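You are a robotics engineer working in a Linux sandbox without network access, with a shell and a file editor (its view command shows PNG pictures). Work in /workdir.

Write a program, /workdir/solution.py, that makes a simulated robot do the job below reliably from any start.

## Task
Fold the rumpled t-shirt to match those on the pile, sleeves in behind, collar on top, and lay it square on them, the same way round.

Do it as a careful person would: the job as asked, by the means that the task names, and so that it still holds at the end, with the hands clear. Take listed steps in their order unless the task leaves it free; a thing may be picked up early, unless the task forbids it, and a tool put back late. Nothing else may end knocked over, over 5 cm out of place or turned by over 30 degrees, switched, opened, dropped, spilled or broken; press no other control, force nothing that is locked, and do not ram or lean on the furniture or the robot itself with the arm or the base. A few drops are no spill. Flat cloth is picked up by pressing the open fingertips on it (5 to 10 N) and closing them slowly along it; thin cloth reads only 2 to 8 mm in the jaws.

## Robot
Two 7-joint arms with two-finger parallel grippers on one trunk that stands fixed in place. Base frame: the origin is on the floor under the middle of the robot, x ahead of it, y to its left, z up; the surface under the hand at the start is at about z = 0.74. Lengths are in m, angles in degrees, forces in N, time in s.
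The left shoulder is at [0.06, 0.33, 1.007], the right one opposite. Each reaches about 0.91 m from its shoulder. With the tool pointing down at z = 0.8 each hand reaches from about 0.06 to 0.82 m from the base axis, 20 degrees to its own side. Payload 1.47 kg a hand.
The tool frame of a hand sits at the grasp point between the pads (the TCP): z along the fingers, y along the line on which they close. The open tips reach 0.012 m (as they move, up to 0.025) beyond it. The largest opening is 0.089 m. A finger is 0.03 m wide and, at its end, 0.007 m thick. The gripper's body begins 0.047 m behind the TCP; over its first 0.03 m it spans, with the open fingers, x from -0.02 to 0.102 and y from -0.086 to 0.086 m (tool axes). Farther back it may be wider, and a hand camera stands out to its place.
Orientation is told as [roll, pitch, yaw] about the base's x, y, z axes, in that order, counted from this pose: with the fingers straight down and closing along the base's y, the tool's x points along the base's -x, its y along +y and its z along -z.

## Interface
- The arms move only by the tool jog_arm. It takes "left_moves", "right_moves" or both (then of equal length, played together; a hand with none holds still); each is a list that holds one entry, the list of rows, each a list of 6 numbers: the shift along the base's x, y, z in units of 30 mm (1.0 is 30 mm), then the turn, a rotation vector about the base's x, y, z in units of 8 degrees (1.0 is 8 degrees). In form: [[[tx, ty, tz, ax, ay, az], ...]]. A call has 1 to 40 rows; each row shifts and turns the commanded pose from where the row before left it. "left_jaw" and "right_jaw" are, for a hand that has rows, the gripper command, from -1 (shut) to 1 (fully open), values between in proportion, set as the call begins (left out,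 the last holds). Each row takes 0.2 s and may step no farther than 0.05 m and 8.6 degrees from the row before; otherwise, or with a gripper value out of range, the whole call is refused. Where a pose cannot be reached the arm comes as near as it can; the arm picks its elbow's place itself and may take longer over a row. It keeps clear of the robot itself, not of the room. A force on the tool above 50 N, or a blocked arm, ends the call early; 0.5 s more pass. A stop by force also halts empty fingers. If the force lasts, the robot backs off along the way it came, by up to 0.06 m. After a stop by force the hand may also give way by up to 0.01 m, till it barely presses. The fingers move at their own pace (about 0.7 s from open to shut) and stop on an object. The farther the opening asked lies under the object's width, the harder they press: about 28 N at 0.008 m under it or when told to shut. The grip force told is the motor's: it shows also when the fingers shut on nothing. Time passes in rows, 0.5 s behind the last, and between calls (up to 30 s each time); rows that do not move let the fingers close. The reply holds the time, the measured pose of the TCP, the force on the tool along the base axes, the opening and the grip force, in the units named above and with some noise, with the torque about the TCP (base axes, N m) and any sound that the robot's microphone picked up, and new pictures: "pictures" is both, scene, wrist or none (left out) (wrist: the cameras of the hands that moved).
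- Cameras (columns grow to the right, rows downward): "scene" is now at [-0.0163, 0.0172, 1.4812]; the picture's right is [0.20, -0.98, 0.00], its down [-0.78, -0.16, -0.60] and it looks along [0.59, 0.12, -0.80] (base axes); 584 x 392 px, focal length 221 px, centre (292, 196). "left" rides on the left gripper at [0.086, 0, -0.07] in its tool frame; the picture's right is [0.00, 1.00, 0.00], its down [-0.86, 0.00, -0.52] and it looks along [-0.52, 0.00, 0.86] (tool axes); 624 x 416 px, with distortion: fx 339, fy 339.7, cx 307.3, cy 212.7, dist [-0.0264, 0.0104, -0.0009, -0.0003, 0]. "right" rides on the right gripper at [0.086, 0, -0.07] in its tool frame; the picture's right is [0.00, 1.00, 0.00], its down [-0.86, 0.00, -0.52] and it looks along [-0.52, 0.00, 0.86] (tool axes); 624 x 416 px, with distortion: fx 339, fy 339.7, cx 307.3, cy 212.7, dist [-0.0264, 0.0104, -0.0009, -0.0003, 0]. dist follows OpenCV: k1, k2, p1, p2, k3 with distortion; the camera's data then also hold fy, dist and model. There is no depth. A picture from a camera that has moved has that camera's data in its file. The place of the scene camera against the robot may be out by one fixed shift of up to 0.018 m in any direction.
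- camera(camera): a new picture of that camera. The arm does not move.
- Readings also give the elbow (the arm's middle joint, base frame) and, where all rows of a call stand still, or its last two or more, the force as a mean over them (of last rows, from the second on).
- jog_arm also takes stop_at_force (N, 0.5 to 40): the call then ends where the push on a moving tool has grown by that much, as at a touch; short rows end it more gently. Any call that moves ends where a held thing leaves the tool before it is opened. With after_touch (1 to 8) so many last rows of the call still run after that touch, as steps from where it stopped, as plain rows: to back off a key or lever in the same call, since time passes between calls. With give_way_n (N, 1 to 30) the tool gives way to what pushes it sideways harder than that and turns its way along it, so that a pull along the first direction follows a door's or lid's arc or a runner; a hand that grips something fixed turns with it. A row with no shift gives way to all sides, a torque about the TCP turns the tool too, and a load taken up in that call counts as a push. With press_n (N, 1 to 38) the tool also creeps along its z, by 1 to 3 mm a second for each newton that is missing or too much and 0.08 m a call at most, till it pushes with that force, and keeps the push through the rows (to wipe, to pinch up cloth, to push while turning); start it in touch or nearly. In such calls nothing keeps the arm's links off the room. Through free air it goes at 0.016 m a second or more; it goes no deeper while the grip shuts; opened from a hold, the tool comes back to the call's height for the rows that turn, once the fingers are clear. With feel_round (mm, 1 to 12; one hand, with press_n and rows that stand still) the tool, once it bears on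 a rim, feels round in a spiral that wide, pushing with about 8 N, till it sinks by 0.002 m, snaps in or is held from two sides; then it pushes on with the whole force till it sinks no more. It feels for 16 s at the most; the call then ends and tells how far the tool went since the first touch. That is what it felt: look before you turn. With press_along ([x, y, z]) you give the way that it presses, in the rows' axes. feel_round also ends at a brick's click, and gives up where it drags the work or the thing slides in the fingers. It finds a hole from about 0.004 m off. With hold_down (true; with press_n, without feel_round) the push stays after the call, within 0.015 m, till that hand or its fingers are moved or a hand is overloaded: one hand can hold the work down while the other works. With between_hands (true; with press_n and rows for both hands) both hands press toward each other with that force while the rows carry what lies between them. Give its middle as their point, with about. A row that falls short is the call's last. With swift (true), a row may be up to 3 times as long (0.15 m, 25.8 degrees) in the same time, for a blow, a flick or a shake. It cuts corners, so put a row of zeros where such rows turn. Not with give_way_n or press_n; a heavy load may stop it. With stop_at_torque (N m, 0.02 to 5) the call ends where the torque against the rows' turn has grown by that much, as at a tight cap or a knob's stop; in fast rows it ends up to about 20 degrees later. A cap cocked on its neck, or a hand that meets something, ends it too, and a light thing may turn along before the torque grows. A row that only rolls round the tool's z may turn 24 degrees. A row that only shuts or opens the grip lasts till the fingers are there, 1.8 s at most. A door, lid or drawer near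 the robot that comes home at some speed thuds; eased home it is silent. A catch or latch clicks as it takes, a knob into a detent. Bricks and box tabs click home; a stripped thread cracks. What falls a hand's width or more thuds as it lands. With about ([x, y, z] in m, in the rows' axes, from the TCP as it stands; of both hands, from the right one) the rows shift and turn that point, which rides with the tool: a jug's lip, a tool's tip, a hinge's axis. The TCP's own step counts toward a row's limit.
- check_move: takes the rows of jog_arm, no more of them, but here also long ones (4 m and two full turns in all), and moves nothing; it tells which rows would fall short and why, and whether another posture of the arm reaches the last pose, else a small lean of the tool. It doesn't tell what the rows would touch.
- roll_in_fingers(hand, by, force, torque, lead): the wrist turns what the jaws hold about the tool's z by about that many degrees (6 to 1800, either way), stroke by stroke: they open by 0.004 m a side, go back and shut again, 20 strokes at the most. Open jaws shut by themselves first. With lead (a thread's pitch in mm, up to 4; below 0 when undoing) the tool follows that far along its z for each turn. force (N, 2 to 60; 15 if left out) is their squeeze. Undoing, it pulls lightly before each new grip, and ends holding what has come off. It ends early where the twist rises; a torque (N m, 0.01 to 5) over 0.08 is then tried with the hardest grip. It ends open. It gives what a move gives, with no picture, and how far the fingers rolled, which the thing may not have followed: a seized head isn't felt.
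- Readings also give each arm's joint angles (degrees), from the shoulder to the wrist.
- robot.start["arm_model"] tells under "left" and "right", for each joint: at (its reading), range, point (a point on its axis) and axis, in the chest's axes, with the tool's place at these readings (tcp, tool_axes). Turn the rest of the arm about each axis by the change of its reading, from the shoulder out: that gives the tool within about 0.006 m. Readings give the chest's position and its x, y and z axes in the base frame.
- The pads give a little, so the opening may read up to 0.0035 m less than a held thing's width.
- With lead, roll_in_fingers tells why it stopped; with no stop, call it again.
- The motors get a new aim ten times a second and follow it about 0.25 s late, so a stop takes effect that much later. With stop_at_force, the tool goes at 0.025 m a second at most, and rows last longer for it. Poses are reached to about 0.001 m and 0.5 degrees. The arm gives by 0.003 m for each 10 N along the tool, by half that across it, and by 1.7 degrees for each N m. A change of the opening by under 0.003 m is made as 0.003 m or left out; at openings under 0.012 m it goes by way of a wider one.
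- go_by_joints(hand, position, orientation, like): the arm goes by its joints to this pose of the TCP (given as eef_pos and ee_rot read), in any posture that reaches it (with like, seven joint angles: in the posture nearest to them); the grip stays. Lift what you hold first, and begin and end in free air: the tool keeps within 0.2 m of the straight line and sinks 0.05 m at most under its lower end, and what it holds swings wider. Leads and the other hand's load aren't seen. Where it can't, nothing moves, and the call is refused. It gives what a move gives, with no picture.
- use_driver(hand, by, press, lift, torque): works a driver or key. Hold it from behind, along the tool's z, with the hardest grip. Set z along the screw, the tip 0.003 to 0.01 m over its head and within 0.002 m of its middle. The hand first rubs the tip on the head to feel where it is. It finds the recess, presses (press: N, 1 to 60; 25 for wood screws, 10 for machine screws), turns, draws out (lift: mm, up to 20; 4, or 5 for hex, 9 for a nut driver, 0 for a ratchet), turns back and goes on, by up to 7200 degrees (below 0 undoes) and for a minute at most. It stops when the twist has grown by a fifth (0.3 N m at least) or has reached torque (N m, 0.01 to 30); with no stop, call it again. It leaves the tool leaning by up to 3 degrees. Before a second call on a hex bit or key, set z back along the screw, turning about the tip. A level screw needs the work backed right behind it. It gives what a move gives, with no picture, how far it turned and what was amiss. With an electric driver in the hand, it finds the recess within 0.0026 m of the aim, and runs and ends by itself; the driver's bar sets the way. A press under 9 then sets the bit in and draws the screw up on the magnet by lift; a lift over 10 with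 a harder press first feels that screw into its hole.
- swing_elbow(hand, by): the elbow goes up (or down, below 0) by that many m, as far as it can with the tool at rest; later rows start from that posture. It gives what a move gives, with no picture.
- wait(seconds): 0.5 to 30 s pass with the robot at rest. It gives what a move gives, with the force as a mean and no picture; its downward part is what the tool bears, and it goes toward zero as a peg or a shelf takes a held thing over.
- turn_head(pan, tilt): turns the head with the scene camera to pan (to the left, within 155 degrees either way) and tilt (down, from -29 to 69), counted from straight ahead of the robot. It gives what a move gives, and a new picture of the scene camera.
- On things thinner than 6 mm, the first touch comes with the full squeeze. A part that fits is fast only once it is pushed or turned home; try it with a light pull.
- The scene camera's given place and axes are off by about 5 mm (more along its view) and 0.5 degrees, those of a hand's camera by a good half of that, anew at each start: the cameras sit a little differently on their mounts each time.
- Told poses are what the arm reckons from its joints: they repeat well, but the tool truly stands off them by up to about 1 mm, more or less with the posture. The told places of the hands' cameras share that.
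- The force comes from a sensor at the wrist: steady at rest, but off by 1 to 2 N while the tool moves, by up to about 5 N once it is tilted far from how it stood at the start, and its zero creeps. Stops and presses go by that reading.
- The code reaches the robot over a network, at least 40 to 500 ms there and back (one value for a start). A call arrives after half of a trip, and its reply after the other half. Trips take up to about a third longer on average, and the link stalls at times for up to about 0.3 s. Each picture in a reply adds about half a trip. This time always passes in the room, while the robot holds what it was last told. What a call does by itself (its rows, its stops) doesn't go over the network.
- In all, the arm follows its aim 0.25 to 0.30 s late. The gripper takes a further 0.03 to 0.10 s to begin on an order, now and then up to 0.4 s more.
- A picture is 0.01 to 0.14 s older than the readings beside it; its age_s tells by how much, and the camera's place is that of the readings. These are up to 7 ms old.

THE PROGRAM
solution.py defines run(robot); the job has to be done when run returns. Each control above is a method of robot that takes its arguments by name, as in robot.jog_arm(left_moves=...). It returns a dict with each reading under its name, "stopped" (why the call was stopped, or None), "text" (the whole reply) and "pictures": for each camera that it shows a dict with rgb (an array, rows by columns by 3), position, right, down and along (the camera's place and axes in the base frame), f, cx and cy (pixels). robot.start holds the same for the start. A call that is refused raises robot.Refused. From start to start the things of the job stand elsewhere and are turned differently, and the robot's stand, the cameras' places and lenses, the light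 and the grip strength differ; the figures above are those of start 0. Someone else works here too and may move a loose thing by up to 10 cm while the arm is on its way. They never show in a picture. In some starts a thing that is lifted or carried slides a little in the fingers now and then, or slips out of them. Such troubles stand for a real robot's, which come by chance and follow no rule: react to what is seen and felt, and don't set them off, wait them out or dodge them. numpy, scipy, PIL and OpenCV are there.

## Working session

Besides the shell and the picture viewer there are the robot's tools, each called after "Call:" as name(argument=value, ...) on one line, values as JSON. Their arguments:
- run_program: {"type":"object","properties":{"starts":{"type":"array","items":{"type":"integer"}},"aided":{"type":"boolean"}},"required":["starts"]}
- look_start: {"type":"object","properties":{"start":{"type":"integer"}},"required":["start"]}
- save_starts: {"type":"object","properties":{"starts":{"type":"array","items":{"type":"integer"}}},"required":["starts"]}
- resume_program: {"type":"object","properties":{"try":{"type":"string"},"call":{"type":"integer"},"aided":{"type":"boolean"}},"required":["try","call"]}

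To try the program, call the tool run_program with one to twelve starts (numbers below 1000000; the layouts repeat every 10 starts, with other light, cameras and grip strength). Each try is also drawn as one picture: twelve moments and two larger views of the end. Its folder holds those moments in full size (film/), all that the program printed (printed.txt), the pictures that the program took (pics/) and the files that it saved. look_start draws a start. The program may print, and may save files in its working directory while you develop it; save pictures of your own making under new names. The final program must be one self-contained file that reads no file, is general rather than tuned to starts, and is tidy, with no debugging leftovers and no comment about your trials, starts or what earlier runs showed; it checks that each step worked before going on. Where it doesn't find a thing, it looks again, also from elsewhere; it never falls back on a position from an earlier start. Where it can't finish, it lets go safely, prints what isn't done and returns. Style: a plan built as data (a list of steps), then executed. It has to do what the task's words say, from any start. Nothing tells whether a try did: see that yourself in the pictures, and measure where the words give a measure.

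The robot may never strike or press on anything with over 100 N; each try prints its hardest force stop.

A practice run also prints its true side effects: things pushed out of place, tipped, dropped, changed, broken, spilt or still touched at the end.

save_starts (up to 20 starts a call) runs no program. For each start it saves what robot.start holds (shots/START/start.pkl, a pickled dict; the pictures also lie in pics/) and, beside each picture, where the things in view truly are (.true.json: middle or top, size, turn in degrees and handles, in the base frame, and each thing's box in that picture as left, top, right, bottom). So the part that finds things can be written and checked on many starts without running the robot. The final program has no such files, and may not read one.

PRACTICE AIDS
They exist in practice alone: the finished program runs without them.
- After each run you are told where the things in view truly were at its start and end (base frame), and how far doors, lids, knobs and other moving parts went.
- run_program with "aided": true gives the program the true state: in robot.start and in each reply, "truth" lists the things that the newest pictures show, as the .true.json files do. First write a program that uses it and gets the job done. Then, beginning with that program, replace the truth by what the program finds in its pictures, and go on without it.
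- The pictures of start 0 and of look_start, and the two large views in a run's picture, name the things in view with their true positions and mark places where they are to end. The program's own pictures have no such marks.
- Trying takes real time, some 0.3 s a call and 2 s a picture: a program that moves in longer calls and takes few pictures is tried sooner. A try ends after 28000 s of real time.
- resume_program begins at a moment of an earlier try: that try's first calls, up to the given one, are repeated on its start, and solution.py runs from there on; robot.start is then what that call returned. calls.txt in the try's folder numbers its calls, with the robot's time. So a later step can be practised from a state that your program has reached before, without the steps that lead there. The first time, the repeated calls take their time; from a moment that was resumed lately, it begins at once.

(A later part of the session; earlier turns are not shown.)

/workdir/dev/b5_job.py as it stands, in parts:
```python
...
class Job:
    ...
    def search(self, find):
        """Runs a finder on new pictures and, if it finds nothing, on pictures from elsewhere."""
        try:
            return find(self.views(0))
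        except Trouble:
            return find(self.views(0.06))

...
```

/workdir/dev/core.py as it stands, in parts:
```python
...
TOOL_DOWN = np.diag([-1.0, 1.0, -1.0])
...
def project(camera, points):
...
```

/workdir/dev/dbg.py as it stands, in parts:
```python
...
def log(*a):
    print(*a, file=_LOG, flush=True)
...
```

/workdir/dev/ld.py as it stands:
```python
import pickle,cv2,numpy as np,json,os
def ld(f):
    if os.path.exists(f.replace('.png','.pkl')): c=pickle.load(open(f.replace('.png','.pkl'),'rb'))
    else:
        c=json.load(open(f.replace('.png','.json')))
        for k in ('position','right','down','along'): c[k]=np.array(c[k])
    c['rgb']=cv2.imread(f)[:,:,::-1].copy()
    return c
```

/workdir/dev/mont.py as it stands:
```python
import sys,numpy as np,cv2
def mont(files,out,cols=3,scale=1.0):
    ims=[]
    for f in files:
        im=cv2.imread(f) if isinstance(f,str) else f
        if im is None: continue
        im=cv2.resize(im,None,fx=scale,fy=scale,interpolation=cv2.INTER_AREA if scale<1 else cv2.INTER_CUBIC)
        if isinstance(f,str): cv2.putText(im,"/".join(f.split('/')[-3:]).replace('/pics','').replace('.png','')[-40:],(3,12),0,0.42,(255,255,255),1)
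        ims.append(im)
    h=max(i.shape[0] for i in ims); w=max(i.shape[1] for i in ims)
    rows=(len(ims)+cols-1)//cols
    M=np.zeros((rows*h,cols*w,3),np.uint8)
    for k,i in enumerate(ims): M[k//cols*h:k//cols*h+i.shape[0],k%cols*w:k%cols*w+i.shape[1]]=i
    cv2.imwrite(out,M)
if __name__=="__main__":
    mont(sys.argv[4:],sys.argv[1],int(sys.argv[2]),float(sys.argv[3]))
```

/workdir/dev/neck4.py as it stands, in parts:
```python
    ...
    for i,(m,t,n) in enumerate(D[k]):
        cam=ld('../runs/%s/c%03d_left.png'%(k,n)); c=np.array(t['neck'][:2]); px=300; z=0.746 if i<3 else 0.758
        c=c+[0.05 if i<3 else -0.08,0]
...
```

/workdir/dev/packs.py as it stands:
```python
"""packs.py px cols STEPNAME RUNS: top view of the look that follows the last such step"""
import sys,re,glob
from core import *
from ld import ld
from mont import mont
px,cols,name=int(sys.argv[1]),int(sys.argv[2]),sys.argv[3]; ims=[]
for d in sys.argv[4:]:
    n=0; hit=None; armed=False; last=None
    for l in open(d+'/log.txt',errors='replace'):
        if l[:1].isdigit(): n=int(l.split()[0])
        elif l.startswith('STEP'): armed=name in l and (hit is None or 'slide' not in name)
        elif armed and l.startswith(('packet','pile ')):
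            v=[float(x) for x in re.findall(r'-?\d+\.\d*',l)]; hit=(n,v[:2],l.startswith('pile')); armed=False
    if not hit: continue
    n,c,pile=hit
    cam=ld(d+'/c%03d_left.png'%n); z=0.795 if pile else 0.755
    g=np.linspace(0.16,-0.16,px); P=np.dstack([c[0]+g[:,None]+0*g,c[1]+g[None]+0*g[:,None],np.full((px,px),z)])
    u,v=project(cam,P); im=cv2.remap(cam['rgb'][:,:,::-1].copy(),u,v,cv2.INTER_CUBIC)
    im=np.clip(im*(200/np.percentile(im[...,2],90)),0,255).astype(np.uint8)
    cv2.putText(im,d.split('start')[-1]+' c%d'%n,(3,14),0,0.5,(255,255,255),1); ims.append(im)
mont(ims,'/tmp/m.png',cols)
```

```bash
cd /workdir/dev && python3 story.py ../runs/039_start* | sed 's/ |@/ |/g'; python3 chk.py ../runs/039_start*; python3 packs.py 300 5 "pile back" ../runs/039_start*
```

```text
60: a125 o20 h127 |9 a125 o20 h127 OPEN |23 a76 o48 h188 OPEN |37 a81 o78 h338 HEM b14 c19 t238/216 j62 d0 |L@51 a180 o93 j4 d10 |R@63 a180 o95 j2 d4 |COL@75 MISSED ['left'] |FETCH@92 |STACK@103 |BACK@115 END None
61: a296 o20 h84 |8 a296 o20 h84 OPEN |22 a75 o48 h197 OPEN |36 a80 o83 h329 HEM b24 c45 t208/216 |50 a181 o89 h337 SLEEVES b16 c1 t216/224 |64 a180 o87 h340 HEM b2 c13 t216/218 j42 d-18 |L@78 a179 o92 j1 d10 |R@90 a177 o95 j3 d6 |COL@102 |FETCH@115 |STACK@126 |BACK@138 END None
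62: a270 o19 h86 |7 a270 o19 h86 OPEN |22 a78 o47 h186 OPEN |38 a85 o75 h342 HEM b12 c11 t247/224 j67 d7 |L@52 a183 o91 j1 d14 |R@64 a182 o92 j0 d11 |COL@77 |FETCH@89 |STACK@103 |BACK@116 END None
63: a293 o19 h86 |9 a293 o19 h86 OPEN |24 a74 o46 h171 OPEN |39 a83 o90 h343 HEM b4 c8 t205/227 j49 d-13 |L@53 a180 o93 j10 d10 |R@66 a180 o95 j8 d5 |COL@78 MISSED ['left'] a179 o46 j14 d91 AFRESH fold collar end over h210 |96 a92 o29 h210 UNFOLD MISSED ['left'] |116 a29 o36 h162 OPEN b48 c38 t249/144 |131 a188 o84 h332 HEM b3 c4 t220/240 j47 d-17 |L@145 a179 o94 j1 d8 |R@158 a178 o90 j-1 d12 |COL@170 |FETCH@182 |STACK@193 |BACK@207 END None
64: a296 o20 h84 |8 a296 o20 h84 OPEN |22 a87 o49 h184 OPEN !l:the force on the tool passed i |38 a82 o76 h324 HEM b19 c10 t213/211 j40 d-9 |L@52 a181 o91 j-3 d8 |R@64 a180 o95 j3 d5 |COL@76 MISSED ['left'] |FETCH@93 |STACK@104 |BACK@116 END None
65: a264 o19 h81 |9 a264 o19 h81 OPEN |24 a77 o48 h196 OPEN |39 a82 o87 h338 HEM b12 c10 t241/217 j59 d-2 |L@53 a178 o92 j5 d9 |R@66 a178 o94 j9 d4 |COL@78 |FETCH@90 |STACK@101 |BACK@114 END None
66: a306 o19 h85 |8 a306 o19 h85 OPEN |23 a75 o49 h194 OPEN |38 a81 o84 h332 HEM b9 c9 t215/207 j42 d-8 |L@52 a181 o91 j1 d17 |R@64 a182 o95 j4 d6 |COL@77 |FETCH@89 |STACK@103 |BACK@116 END None
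67: a271 o19 h85 |9 a271 o19 h85 OPEN |24 a76 o48 h196 OPEN |39 a84 o80 h339 HEM b5 c15 t214/208 j46 d-8 |L@53 a178 o91 j3 d12 |R@65 a177 o96 j12 d0 |COL@78 !l:the held thing left the tool;  TROUBLE a move ended early (stopped in row 4 (le a179 o93 j10 d2 |COL@91 |FETCH@103 |STACK@117 |BACK@130 END None
68: a304 o20 h86 |10 a304 o20 h86 OPEN |25 a75 o49 h175 OPEN |40 a82 o92 h331 HEM b6 c7 t223/225 j48 d-13 |L@54 a180 o93 j5 d10 |R@66 a178 o92 j-5 d8 |COL@79 |FETCH@91 |STACK@105 |BACK@119 END None
69: a295 o20 h92 |9 a295 o20 h92 OPEN |24 a74 o49 h177 OPEN |39 a81 o85 h343 HEM b2 c9 t246/221 j63 d0 |L@53 a178 o92 j4 d13 |R@66 a177 o93 j0 d8 |COL@78 |FETCH@90 !l:the force on the tool passed i TROUBLE a move ended early (stopped in row 12 (l |FETCH@101 |STACK@111 |BACK@125 END None
start60 | fold  229 x 217 jut 5 near>mark 149 far 80 y -5 | draw  230 x 229 jut 10 near>mark 132 far 98 y -11 | slide 234 x 224 jut 9 near>mark 137 far 97 y -9
start61 | fold  226 x 205 jut 8 near>mark 139 far 86 y -6 | draw  236 x 208 jut 4 near>mark 124 far 111 y 1 | slide 236 x 214 jut 2 near>mark 129 far 106 y 4
start62 | fold  226 x 214 jut 8 near>mark 135 far 90 y -7 | draw  243 x 224 jut 5 near>mark 118 far 124 y -14 | slide 242 x 218 jut 3 near>mark 122 far 119 y -6
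start63 | fold  228 x 227 jut 11 near>mark 143 far 84 y -10 | draw  229 x 201 jut 9 near>mark 133 far 96 y 3 | slide 224 x 203 jut 12 near>mark 131 far 92 y 6
start64 | fold  213 x 213 jut 6 near>mark 129 far 83 y 0 | draw  234 x 217 jut 2 near>mark 118 far 115 y -9 | slide 232 x 219 jut 2 near>mark 122 far 110 y -6
start65 | fold  227 x 223 jut 4 near>mark 134 far 92 y 1 | draw  242 x 231 jut 4 near>mark 122 far 119 y 0 | slide 240 x 233 jut 7 near>mark 124 far 116 y 0
start66 | fold  227 x 211 jut 7 near>mark 134 far 93 y 3 | draw  243 x 221 jut 6 near>mark 117 far 125 y -1 | slide 238 x 209 jut 3 near>mark 121 far 116 y 7
start67 | fold  453 x 211 jut 17 near>mark 226 far 226 y 0 | draw  239 x 227 jut 4 near>mark 123 far 116 y -2 | slide 238 x 224 jut 3 near>mark 125 far 113 y -2
start68 | fold  217 x 199 jut 11 near>mark 143 far 74 y -8 | draw  232 x 199 jut 5 near>mark 119 far 112 y -2 | slide 232 x 201 jut 4 near>mark 122 far 110 y 4
start69 | fold  229 x 208 jut 5 near>mark 133 far 95 y -12 | draw  240 x 219 jut 2 near>mark 116 far 123 y -15 | slide 243 x 215 jut 3 near>mark 119 far 123 y -15
```

View /tmp/m.png

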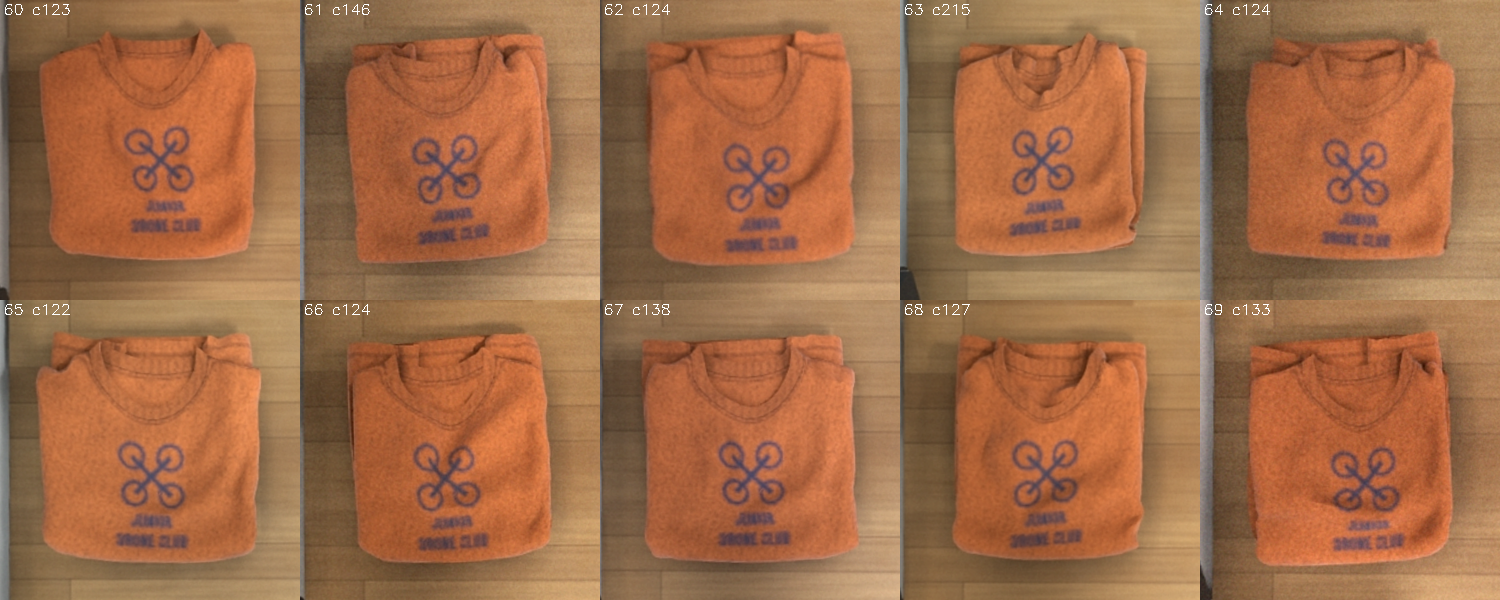

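```bash
cd /workdir/runs && f(){ grep -E "^($2) " $1/log.txt | sed -E 's/ real [0-9.]+//; s/the force on the tool//; s/\(the readings[^|]*//' | cut -c1-${3:-520}; echo; }; f 039_start64 "2[6-9]|3[0-9]" 330 | grep -B2 -A2 "passed"; echo; f 039_start69 "9[2-9]" 300; grep -E "^(slide|risk|STEP slide|packet|pile )" 039_start69/log.txt | tail -18 | cut -c1-220
```

```text
27 jog_arm t 68.1 stop None |l [0.3735, 0.2633, 0.7647] [0.1, 0.1, 134.7] F[-0.3, 0.0, 1.7] o0.0456 g0.3 E[0.1049, 0.3199, 1.3009] J[10.7, -1.3, 1.3, 159.6, 0.5, 21.6, -33.8] |r [0.609, 0.026, 0.7669] [-0.6, 0.1, 134.6] F[-1.4, -0.5, 3.9] o0.0456 g1.4 E[0.2761, -0.1921, 1.1581] J[32.4, 49.3, 0.8, 77.9, -0.7, 52.2, 78.7]
28 jog_arm t 69.8 stop None |l [0.3745, 0.2636, 0.7636] [0.4, 0.1, 134.4] F[-0.5, -0.8, 2.9] o0.0464 g0.1 E[0.1071, 0.3201, 1.3012] J[10.6, -0.8, 1.3, 159.4, 1.1, 21.6, -34.7] |r [0.6094, 0.0264, 0.7667] [-0.5, 0.1, 134.6] F[-1.9, -1.1, 6.1] o0.0456 g2.3 E[0.2761, -0.1921, 1.1581] J[32.5, 49.5, 0.7, 77.6, -0.7, 52.4, 78.8]
29 jog_arm t 71.1 stop stopped in row 1 (left hand):  passed its limit at 50 N |l [0.3728, 0.2634, 0.7651] [0.1, 0.0, 134.6] F[-0.4, 0.1, 2.6] o0.0041 g27.3 E[0.1039, 0.3198, 1.3008] J[10.7, -1.5, 1.4, 159.7, 0.2, 21.8, -33.6] |r [0.6095, 0.0258, 0.7683] [0.0, 0.3, 134.5] F[-1.1, -0.8, 1.8] o0.0041 g11.6 E[0.276, -0.191, 1.1569]
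30 jog_arm t 72.6 stop None |l [0.373, 0.2634, 0.7652] [0.1, 0.0, 134.5] F[-0.5, 0.0, 0.9] o0.0041 g27.6 E[0.1039, 0.3198, 1.3008] J[10.7, -1.4, 1.4, 159.6, 0.2, 21.8, -33.7] |r [0.6097, 0.0259, 0.7682] [0.0, 0.3, 134.5] F[-0.8, -0.8, 2.4] o0.0035 g27.1 E[0.2769, -0.1911, 1.1559] J[32.6, 49.7, 0.5, 76.8, -0.8, 53.5, 79.0]
31 jog_arm t 75.3 stop None |l [0.5006, 0.2565, 1.1991] [0.0, -0.1, 89.9] F[-0.4, -0.1, -0.3] o0.0041 g26.7 E[0.111, 0.3218, 1.3] J[15.3, -0.2, -5.7, 78.4, -0.2, 101.9, -80.6] |r [0.4993, -0.0763, 1.1996] [-0.3, -0.2, 90.2] F[-0.1, 0.0, -0.2] o0.0035 g26.5 E[0.162, -0.2658, 1.279] J[34.7, 13.8, -6.2, 60.7, 1.5, 105.2, 118.9]

92 jog_arm t 240.8 stop None |l [0.3603, 0.3018, 1.1199] [-6.8, 29.9, 178.4] F[1.1, 0.4, -0.1] o0.0884 g0.0 E[-0.1661, 0.3001, 1.1989] J[-5.1, -59.8, 10.9, 146.0, 2.1, 63.6, 2.7] |r [0.3407, -0.2758, 1.3004] [0.0, 42.1, -179.8] F[-1.5, 0.7, -0.3] o0.0 g18.4 E[-0.1459, -0.368, 1.2181] J[11.3, -55.0, 
93 go_by_joints t 243.6 stop None |l [0.4407, 0.3412, 1.0103] [0.0, 0.0, 93.8] F[0.3, -0.2, 0.4] o0.0884 g0.0 E[0.017, 0.3312, 1.3009] J[-0.4, -18.5, -1.2, 128.5, -0.3, 70.0, -87.6] |r [0.3407, -0.2759, 1.3004] [0.0, 42.1, -179.9] F[-1.4, 0.7, -0.3] o0.0 g18.6 E[-0.1459, -0.368, 1.2181] J[11.3, -55.
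94 jog_arm t 245.1 stop None |l [0.4067, 0.4951, 0.8164] [-0.2, -8.0, 93.7] F[0.4, 0.0, 0.0] o0.0884 g0.2 E[0.0989, 0.3489, 1.3021] J[-10.6, -1.9, -12.5, 148.2, -15.2, 31.6, -96.6] |r [0.341, -0.2755, 1.3003] [0.0, 42.1, -179.8] F[-1.2, 1.1, -0.4] o0.0 g17.8 E[-0.1459, -0.368, 1.2181] J[11.3, -55.0,
95 jog_arm t 248.1 stop None |l [0.4071, 0.4948, 0.7569] [-0.7, -8.0, 93.7] F[0.5, 0.0, 0.4] o0.0884 g0.1 E[0.1528, 0.3599, 1.288] J[-11.1, 9.0, -12.8, 149.3, -16.3, 19.1, -94.7] |r [0.3406, -0.276, 1.3002] [0.0, 42.1, -179.8] F[-1.4, 0.6, -0.2] o0.0 g18.3 E[-0.1471, -0.3681, 1.218] J[11.3, -55.0, 3
96 jog_arm t 251.0 stop stopped in row 12 (left hand):  passed its limit at 50 N |l [0.4133, 0.2351, 0.7577] [-0.2, -8.0, 90.9] F[0.7, 0.0, 0.5] o0.0884 g0.0 E[0.1501, 0.3061, 1.29] J[12.9, 8.1, 4.1, 148.1, -18.3, 27.3, -55.7] |r [0.3406, -0.2761, 1.3002] [0.0, 42.1, -179.9] F[-1.2, 0.7, -0.2] o0.0 
97 jog_arm t 252.6 stop None |l [0.4125, 0.2356, 0.8177] [-0.2, -7.9, 90.9] F[0.4, -0.1, 0.4] o0.0884 g0.0 E[0.096, 0.317, 1.3018] J[12.6, -2.7, 5.5, 147.5, -11.9, 38.2, -61.4] |r [0.3406, -0.2759, 1.3003] [0.0, 42.1, -179.8] F[-1.3, 0.8, -0.1] o0.0 g18.4 E[-0.146, -0.3681, 1.2179] J[11.3, -55.0, 3.
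98 jog_arm t 253.9 stop None |l [0.4403, 0.2363, 1.01] [-0.3, -0.3, 90.9] F[0.4, 0.2, -0.3] o0.0884 g0.0 E[0.027, 0.336, 1.3032] J[12.7, -16.6, 1.2, 126.9, -0.1, 69.4, -75.2] |r [0.3407, -0.2759, 1.3002] [0.0, 42.1, -179.8] F[-1.3, 0.5, -0.6] o0.0 g17.7 E[-0.147, -0.3681, 1.218] J[11.3, -55.0, 3.4, 
99 go_by_joints t 257.1 stop None |l [0.3403, 0.0635, 1.3007] [0.0, 41.9, 179.9] F[1.1, 0.3, -0.8] o0.0884 g0.1 E[-0.0612, 0.354, 1.278] J[21.5, -33.3, 24.8, 103.6, -15.9, 77.0, 45.6] |r [0.3406, -0.276, 1.3002] [0.0, 42.1, -179.8] F[-1.3, 0.7, -0.3] o0.0 g18.0 E[-0.147, -0.3681, 1.218] J[11.3, -55.

slide [[0.407, 0.495, 0.757, 93.763], [0.413, 0.337, 0.757, 90.76], [0.413, 0.097, 0.757, 90.76]]
risk 1.02 {'left': (0, [-2.0, -19.0, 0.0, 129.0, 0.0, 70.0, -88.0])}
pile [0.405 0.116] [0.233 0.211] angle -0.9 flare 1.6 jut 0.003 print 0.0027 [-0.047  0.01 ] creases 18
packet [ 0.694 -0.035] [0.234 0.21 ] angle -1.9 flare -0.5 jut 0.008 print 0.0050 [-0.032 -0.011] creases 19
STEP slide the pile up to it
pile [0.405 0.117] [0.233 0.21 ] angle -0.7 flare 1.4 jut 0.004 print 0.0027 [-0.047  0.01 ] creases 17
slide [[0.41, 0.25, 0.757, 92.202], [0.413, 0.096, 0.757, 90.922]]
risk 0.0 {'left': (0, [12.0, -17.0, 0.0, 127.0, 0.0, 70.0, -76.0])}
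pile [ 0.409 -0.02 ] [0.232 0.21 ] angle -1.2 flare 2.5 jut 0.003 print 0.0031 [-0.047  0.007] creases 17
packet [ 0.694 -0.035] [0.234 0.21 ] angle -1.8 flare -0.4 jut 0.006 print 0.0050 [-0.032 -0.01 ] creases 19
packet [ 0.694 -0.035] [0.234 0.21 ] angle -1.8 flare -0.4 jut 0.006 print 0.0050 [-0.032 -0.01 ] creases 19
risk 0.78 {'left': (180, [27.0, 27.0, -0.0, 74.0, 0.0, 79.0, 74.0]), 'right': (360, [7.0, 13.0, -0.0, 94.0, 0.0, 73.0, 58.0])}
pile [ 0.409 -0.019] [0.241 0.219] angle 0.9 flare -1.0 jut 0.003 print 0.0049 [-0.053 -0.015] creases 25
STEP slide the pile back
slide [[0.417, -0.17, 0.755, 88.027], [0.412, 0.24, 0.755, 88.027]]
risk 0.0 {'left': (0, [36.0, -1.0, 0.0, 111.0, 0.0, 70.0, -56.0])}
risk 0.0 {'left': (0, [-6.0, -60.0, 11.0, 146.0, 3.0, 64.0, 2.0])}
pile [0.404 0.37 ] [0.243 0.216] angle 0.6 flare -1.0 jut 0.004 print 0.0041 [-0.056 -0.017] creases 27
```

```bash
cd /workdir/runs && python3 - <<'E'
import glob,re
for d in sorted(glob.glob('03[5-9]_start*')):
    step=None; out=[]; L=open(d+'/log.txt',errors='replace').read().split('\n'); k=0
    for l in L:
        if l.startswith('STEP'): step=l[5:]; k=0
        elif step and step.startswith('fold the collar') and l[:1].isdigit():
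            o=re.findall(r' o([\d.]+) ',l); p=re.findall(r'\|[lr] \[([^\]]*)\] \[([^\]]*)\]',l)
            if not k and all(float(x)<0.02 for x in o) and float(p[0][0].split(',')[2])<0.8:
                k=1; out.append('%s/%s z%s/%s'%(o[0],o[1],p[0][0].split(',')[2],p[1][0].split(',')[2]))
    print(d[:3],d[9:],' ; '.join(out))
E
```

```text
035 5 
036 30 0.0035/0.0035 z 0.7689/ 0.7688
036 31 0.004/0.0032 z 0.7688/ 0.7687
036 32 0.0031/0.0035 z 0.7694/ 0.7688
036 33 0.0015/0.0023 z 0.768/ 0.7684
036 34 0.0032/0.0041 z 0.7691/ 0.7682
036 35 0.0033/0.0039 z 0.7707/ 0.7684
036 36 0.0027/0.0027 z 0.7692/ 0.7679
036 37 0.0035/0.002 z 0.769/ 0.7686
036 38 0.0066/0.0023 z 0.7682/ 0.7685
036 39 0.0/0.0032 z 0.769/ 0.7693
037 40 0.0035/0.0032 z 0.7695/ 0.7691 ; 0.0035/0.0029 z 0.7683/ 0.7691
037 41 0.003/0.0034 z 0.7695/ 0.7686
037 42 0.006/0.0036 z 0.7685/ 0.7688 ; 0.0031/0.0036 z 0.7682/ 0.7693 ; 0.0039/0.0047 z 0.7687/ 0.7691
037 43 0.0053/0.0036 z 0.7687/ 0.769 ; 0.0028/0.0036 z 0.7688/ 0.77
037 44 0.0/0.0031 z 0.7684/ 0.7687
037 45 0.0028/0.0035 z 0.7694/ 0.7675
037 46 0.0032/0.0044 z 0.7689/ 0.7688
037 47 0.0045/0.0035 z 0.7691/ 0.7688 ; 0.0051/0.004 z 0.7691/ 0.7685 ; 0.004/0.0035 z 0.7693/ 0.7685
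037 48 0.0027/0.004 z 0.7689/ 0.7689 ; 0.0024/0.0064 z 0.7689/ 0.7688
037 49 0.0032/0.0043 z 0.7684/ 0.769 ; 0.0041/0.0032 z 0.7684/ 0.7694
038 50 0.0032/0.002 z 0.769/ 0.7679 ; 0.0023/0.0032 z 0.7687/ 0.7677
038 51 0.0028/0.0036 z 0.7687/ 0.7683 ; 0.0036/0.0036 z 0.769/ 0.7687
038 52 0.0027/0.0048 z 0.7688/ 0.7687
038 53 0.0015/0.0068 z 0.7682/ 0.769
038 54 0.0029/0.0065 z 0.7694/ 0.769 ; 0.0029/0.0036 z 0.7692/ 0.7698
038 55 0.0/0.0025 z 0.7679/ 0.7683 ; 0.0031/0.0036 z 0.7689/ 0.7688
038 56 0.0026/0.0019 z 0.768/ 0.7678 ; 0.0/0.0032 z 0.7679/ 0.7682
038 57 0.0032/0.0023 z 0.7692/ 0.7685 ; 0.0055/0.0035 z 0.7687/ 0.7687
038 58 0.0032/0.0028 z 0.769/ 0.7688
038 59 0.0031/0.004 z 0.7684/ 0.7687 ; 0.0059/0.0043 z 0.7689/ 0.7689
039 60 0.0/0.0035 z 0.7686/ 0.7693
039 61 0.0029/0.0061 z 0.7687/ 0.7692
039 62 0.0028/0.0024 z 0.7705/ 0.7685
039 63 0.0/0.0057 z 0.7676/ 0.7686 ; 0.0041/0.0057 z 0.7693/ 0.7687
039 64 0.0/0.0019 z 0.7682/ 0.7694
039 65 0.0028/0.0028 z 0.7692/ 0.7687
039 66 0.0026/0.002 z 0.7692/ 0.7677
039 67 0.0068/0.002 z 0.7687/ 0.7685 ; 0.0068/0.0032 z 0.7686/ 0.7686
039 68 0.0028/0.0036 z 0.7686/ 0.7687
039 69 0.003/0.0037 z 0.7694/ 0.7691
```

```bash
cd /workdir/runs && python3 - <<'E'
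import glob,re
for d in sorted(glob.glob('03[3-9]_start*')):
    step=None
    for l in open(d+'/log.txt',errors='replace'):
        if l.startswith('STEP'): step=l[5:].strip()
        elif l[:1].isdigit() and ('passed its limit' in l or 'blocked' in l):
            h=re.search(r'\((\w)\w+ hand',l)[1]; p=re.search(r'\|%s (\[[^\]]*\] \[[^\]]*\]) F\[[^\]]*\] (o\S+).*?J(\[[^\]]*\])'%h,l)
            print(d,l.split()[0],step[:22],re.search(r'row \d+',l)[0],h,p[1],p[2],p[3])
E
ls -d 03[3-9]_start* | wc -l; cat ../dev/looks.py | head -50
```

```text
034_start23 145 slide the pile back row 1 l [0.224, 0.2477, 0.8172] [-4.8, 7.8, -120.0] o0.0888 [48.3, -46.3, -19.5, 178.2, -26.2, 55.2, 112.3]
034_start23 146 slide the pile back row 5 l [0.2243, 0.2476, 0.8368] [-4.5, 8.0, -120.1] o0.0348 [48.8, -51.0, -17.9, 176.7, -24.3, 61.1, 111.5]
034_start23 152 slide the pile back row 1 l [0.2227, 0.2438, 0.8175] [-4.2, 6.9, -120.3] o0.0883 [51.2, -48.0, -23.2, 178.5, -28.8, 55.9, 114.1]
034_start23 153 slide the pile back row 5 l [0.2209, 0.2461, 0.8228] [-4.6, 7.5, -120.4] o0.0343 [47.0, -48.4, -16.4, 178.4, -23.2, 56.7, 110.5]
034_start23 168 slide the pile back row 5 l [0.2203, 0.254, 0.8247] [-4.9, 6.9, -126.9] o0.0888 [43.7, -51.8, -15.0, 179.7, -22.3, 58.1, 101.2]
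034_start23 169 slide the pile back row 5 l [0.2206, 0.2548, 0.8403] [-4.9, 6.9, -127.0] o0.0343 [44.0, -55.2, -14.1, 178.2, -20.9, 62.8, 100.4]
034_start23 174 slide the pile back row 5 l [0.2216, 0.2563, 0.8247] [-4.9, 6.6, -126.6] o0.0888 [43.3, -51.9, -15.8, 179.6, -22.7, 58.1, 100.8]
034_start23 175 slide the pile back row 5 l [0.2211, 0.2566, 0.8398] [-4.9, 6.6, -126.6] o0.0348 [43.7, -55.2, -14.9, 178.2, -21.3, 62.8, 100.2]
034_start23 180 slide the pile back row 5 l [0.2214, 0.255, 0.8249] [-4.6, 6.7, -126.7] o0.0888 [43.4, -52.2, -15.5, 179.7, -22.6, 58.0, 101.0]
034_start23 181 slide the pile back row 5 l [0.2216, 0.2552, 0.8388] [-4.6, 6.8, -126.7] o0.0355 [43.8, -55.2, -14.6, 178.4, -21.3, 62.3, 100.4]
034_start23 186 slide the pile back row 5 l [0.222, 0.2552, 0.8246] [-4.9, 6.7, -127.2] o0.0883 [45.9, -52.4, -19.4, 179.5, -26.1, 58.9, 102.6]
034_start23 187 slide the pile back row 5 l [0.2226, 0.2565, 0.8411] [-5.0, 6.7, -127.3] o0.0343 [43.8, -55.0, -14.9, 177.9, -21.5, 62.9, 99.6]
034_start23 192 slide the pile back row 5 l [0.2204, 0.2562, 0.8251] [-5.0, 7.0, -127.3] o0.0888 [44.2, -52.3, -16.3, 179.7, -23.6, 58.6, 101.3]
034_start23 193 slide the pile back row 5 l [0.2243, 0.2575, 0.8341] [-5.3, 7.6, -127.5] o0.0348 [43.2, -52.6, -13.9, 178.3, -21.8, 60.5, 100.0]
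034_start23 198 slide the pile back row 5 l [0.22, 0.2543, 0.8233] [-5.1, 6.7, -126.9] o0.0888 [43.9, -51.4, -15.5, 179.6, -22.6, 57.8, 101.2]
034_start23 199 slide the pile back row 5 l [0.2221, 0.2568, 0.85] [-5.4, 7.1, -126.9] o0.0348 [41.3, -55.3, -10.4, 176.8, -17.4, 64.6, 97.6]
034_start26 123 slide the pile back row 16 l [0.5251, 0.3076, 0.7676] [-1.0, -8.0, 84.2] o0.0884 [-2.1, 19.1, 6.7, 130.0, -19.8, 31.4, -74.7]
034_start27 250 slide the pile back row 13 l [0.476, 0.1887, 0.7639] [-0.3, -8.0, 90.4] o0.0893 [7.3, 17.9, 13.4, 132.2, -20.9, 34.7, -51.7]
034_start28 130 slide the pile back row 15 l [0.4704, 0.2513, 0.7667] [-0.5, -8.6, 86.2] o0.0893 [2.5, 13.5, 10.5, 138.3, -21.8, 31.1, -62.3]
034_start29 127 slide the pile back row 4 l [0.3904, 0.2309, 0.9741] [-1.6, 1.2, -130.6] o0.0888 [53.0, -27.9, -30.7, 138.2, -16.6, 68.5, 81.2]
034_start29 131 slide the pile back row 5 l [0.3224, 0.2317, 0.9244] [-2.5, 2.8, -131.1] o0.0888 [39.7, -36.1, -15.5, 154.6, -13.9, 63.0, 82.8]
036_start31 84 fold the collar end ov row 19 r [0.8527, -0.0002, 0.7809] [-72.1, 22.9, 119.8] o0.0032 [22.4, 92.3, 0.6, 38.5, -0.3, -24.4, 65.7]
036_start33 31 spread the shirt out row 1 l [0.329, 0.1596, 0.7646] [0.0, 0.0, 135.5] o0.003 [26.3, -1.6, 6.1, 160.0, 0.5, 21.6, -12.5]
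036_start33 101 slide the pile up to i row 16 l [0.4212, 0.15, 0.7552] [-0.5, -7.9, 92.2] o0.0889 [19.6, 14.4, 8.6, 139.1, -17.9, 31.4, -44.0]
037_start41 84 fold the collar end ov row 6 r [0.8489, -0.0106, 0.7821] [-64.0, 2.6, 113.0] o0.0403 [22.6, 79.8, -0.9, 54.8, 0.8, -18.6, 87.5]
038_start56 330 lay the shirt flat, fa row 2 r [0.8207, -0.0931, 0.7795] [-0.2, 44.2, -118.3] o0.0301 [-11.9, 76.9, 46.7, 57.2, -8.9, 31.6, -61.7]
038_start57 33 lay the shirt flat, fa row 1 l [0.3317, 0.3568, 0.7649] [0.2, 0.0, 135.5] o0.0049 [-2.7, -9.5, -3.3, 168.7, -1.2, 20.9, -49.3]
039_start64 29 lay the shirt flat, fa row 1 l [0.3728, 0.2634, 0.7651] [0.1, 0.0, 134.6] o0.0041 [10.7, -1.5, 1.4, 159.7, 0.2, 21.8, -33.6]
039_start69 96 slide the pile up to i row 12 l [0.4133, 0.2351, 0.7577] [-0.2, -8.0, 90.9] o0.0884 [12.9, 8.1, 4.1, 148.1, -18.3, 27.3, -55.7]
52
import sys,glob,re,ast
from a_core import *
from ld import ld
from mont import mont
def truths(d):
    T={};n=0
    for l in open(d+'/log.txt'):
        if l[0].isdigit(): n=int(l.split()[0])
        if l.startswith('   truth'): T[n]=ast.literal_eval(l[9:])
    return T
def lookpics(d):
    out=[]
    for f in sorted(glob.glob(d+'/c*_left.png')):
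        g=f.replace('_left','_right')
        if os.path.exists(g):
            c=ld(f)
            if c['position'][2]>1.2: out.append((int(re.search(r'c(\d+)_left',f).group(1)),c,ld(g)))
    return out
import os
def tile(d,n,cl,cr,T,half=(0.36,0.4),scale=1.0,ctr=None):
    v=View(cl); im=np.clip(v.rgb[:,:,::-1]*1.1,0,255).astype(np.uint8).copy()
    t=T.get(n)
    if t:
        for k,p in enumerate(t['own_corners']+[t['neck']]):
            q=to_cell(p[:2]).astype(int); cv2.circle(im,tuple(map(int,q)),4,[(0,255,0),(0,255,0),(255,255,0),(255,255,0),(255,255,255)][k],-1 if k%2==0 else 1)
    if ctr is None: ctr=(cl['position'][0]+0.22,(cl['position'][1]+cr['position'][1])/2)
    q=to_cell(ctr).astype(int); a,b=int(half[0]/RES),int(half[1]/RES)
    im=cv2.copyMakeBorder(im,200,200,200,200,0)[q[1]-a+200:q[1]+a+200,q[0]-b+200:q[0]+b+200].copy()
    im=cv2.resize(im,None,fx=scale,fy=scale,interpolation=cv2.INTER_AREA)
    cv2.putText(im,d.split('start')[-1]+' c%d'%n,(3,14),0,0.5,(255,255,255),1)
    return im
if __name__=="__main__":
    cols=int(sys.argv[1]); scale=float(sys.argv[2]); sl=eval('slice(%s)'%sys.argv[3]); ims=[]
    for d in sys.argv[4:]:
        T=truths(d); row=[tile(d,n,a,b,T,scale=scale) for n,a,b in lookpics(d)[sl]]
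        per=len(range(100)[sl]) if len(range(100)[sl])<20 else len(row)
        ims+=row+[np.zeros((8,8,3),np.uint8)]*(per-len(row))
    mont(ims,'/tmp/m.png',cols)
```

```bash
cd /workdir/dev && cat > colg.py <<'E'
"""the look before each first collar fold, with the fingertips marked"""
import sys,re
from core import *
from ld import ld
from mont import mont
ims=[]
for d in sys.argv[1:]:
    n=0; step=None; k=None; got=False
    for l in open(d+'/log.txt',errors='replace'):
        if l[:1].isdigit():
            n=int(l.split()[0])
            if k and not got:
                o=re.findall(r' o([\d.]+) ',l); p=re.findall(r'\|[lr] (\[[^\]]*\]) (\[[^\]]*\])',l)
                if all(float(x)<0.02 for x in o) and eval(p[0][0])[2]<0.8: got=(o,p); break
        elif l.startswith('STEP fold the collar'): k=n
    if not got: continue
    o,p=got; c=(np.array(eval(p[0][0]))+eval(p[1][0]))[:2]/2+[0.04,0]; px=450
    cam=ld(d+'/c%03d_left.png'%k); gx=np.linspace(0.1,-0.1,300); gy=np.linspace(0.15,-0.15,px)
    P=np.dstack([c[0]+gx[:,None]+0*gy,c[1]+gy[None]+0*gx[:,None],np.full((300,px),0.748)])
    u,v=project(cam,P); im=cv2.remap(cam['rgb'][:,:,::-1].copy(),u,v,cv2.INTER_CUBIC)
    im=np.clip(im*(200/np.percentile(im[...,2],90)),0,255).astype(np.uint8)
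    for a,r in p:
        a,r=np.array(eval(a)),eval(r); R=Rotation.from_euler('xyz',r,degrees=True).as_matrix()@TOOL_DOWN
        for s in (1,-1):
            q=[a+R@[x,s*0.018,0.024] for x in (-0.01,0.01)]; q=[(int((c[1]+0.15-w[1])*1500),int((c[0]+0.1-w[0])*1500)) for w in q]
            cv2.line(im,*q,(0,255,0),2)
    cv2.putText(im,d.split('/')[-1]+' %s %s'%tuple(o),(3,14),0,0.5,(255,255,255),1); ims.append(im)
mont(ims,'/tmp/m.png',4)
E
python3 colg.py ../runs/039_start{60,63,64} ../runs/038_start{55,53} ../runs/037_start44 ../runs/036_start{39,33} ../runs/039_start{61,62,65,66,67,68,69} ../runs/038_start58
```

```text
(no output)
```

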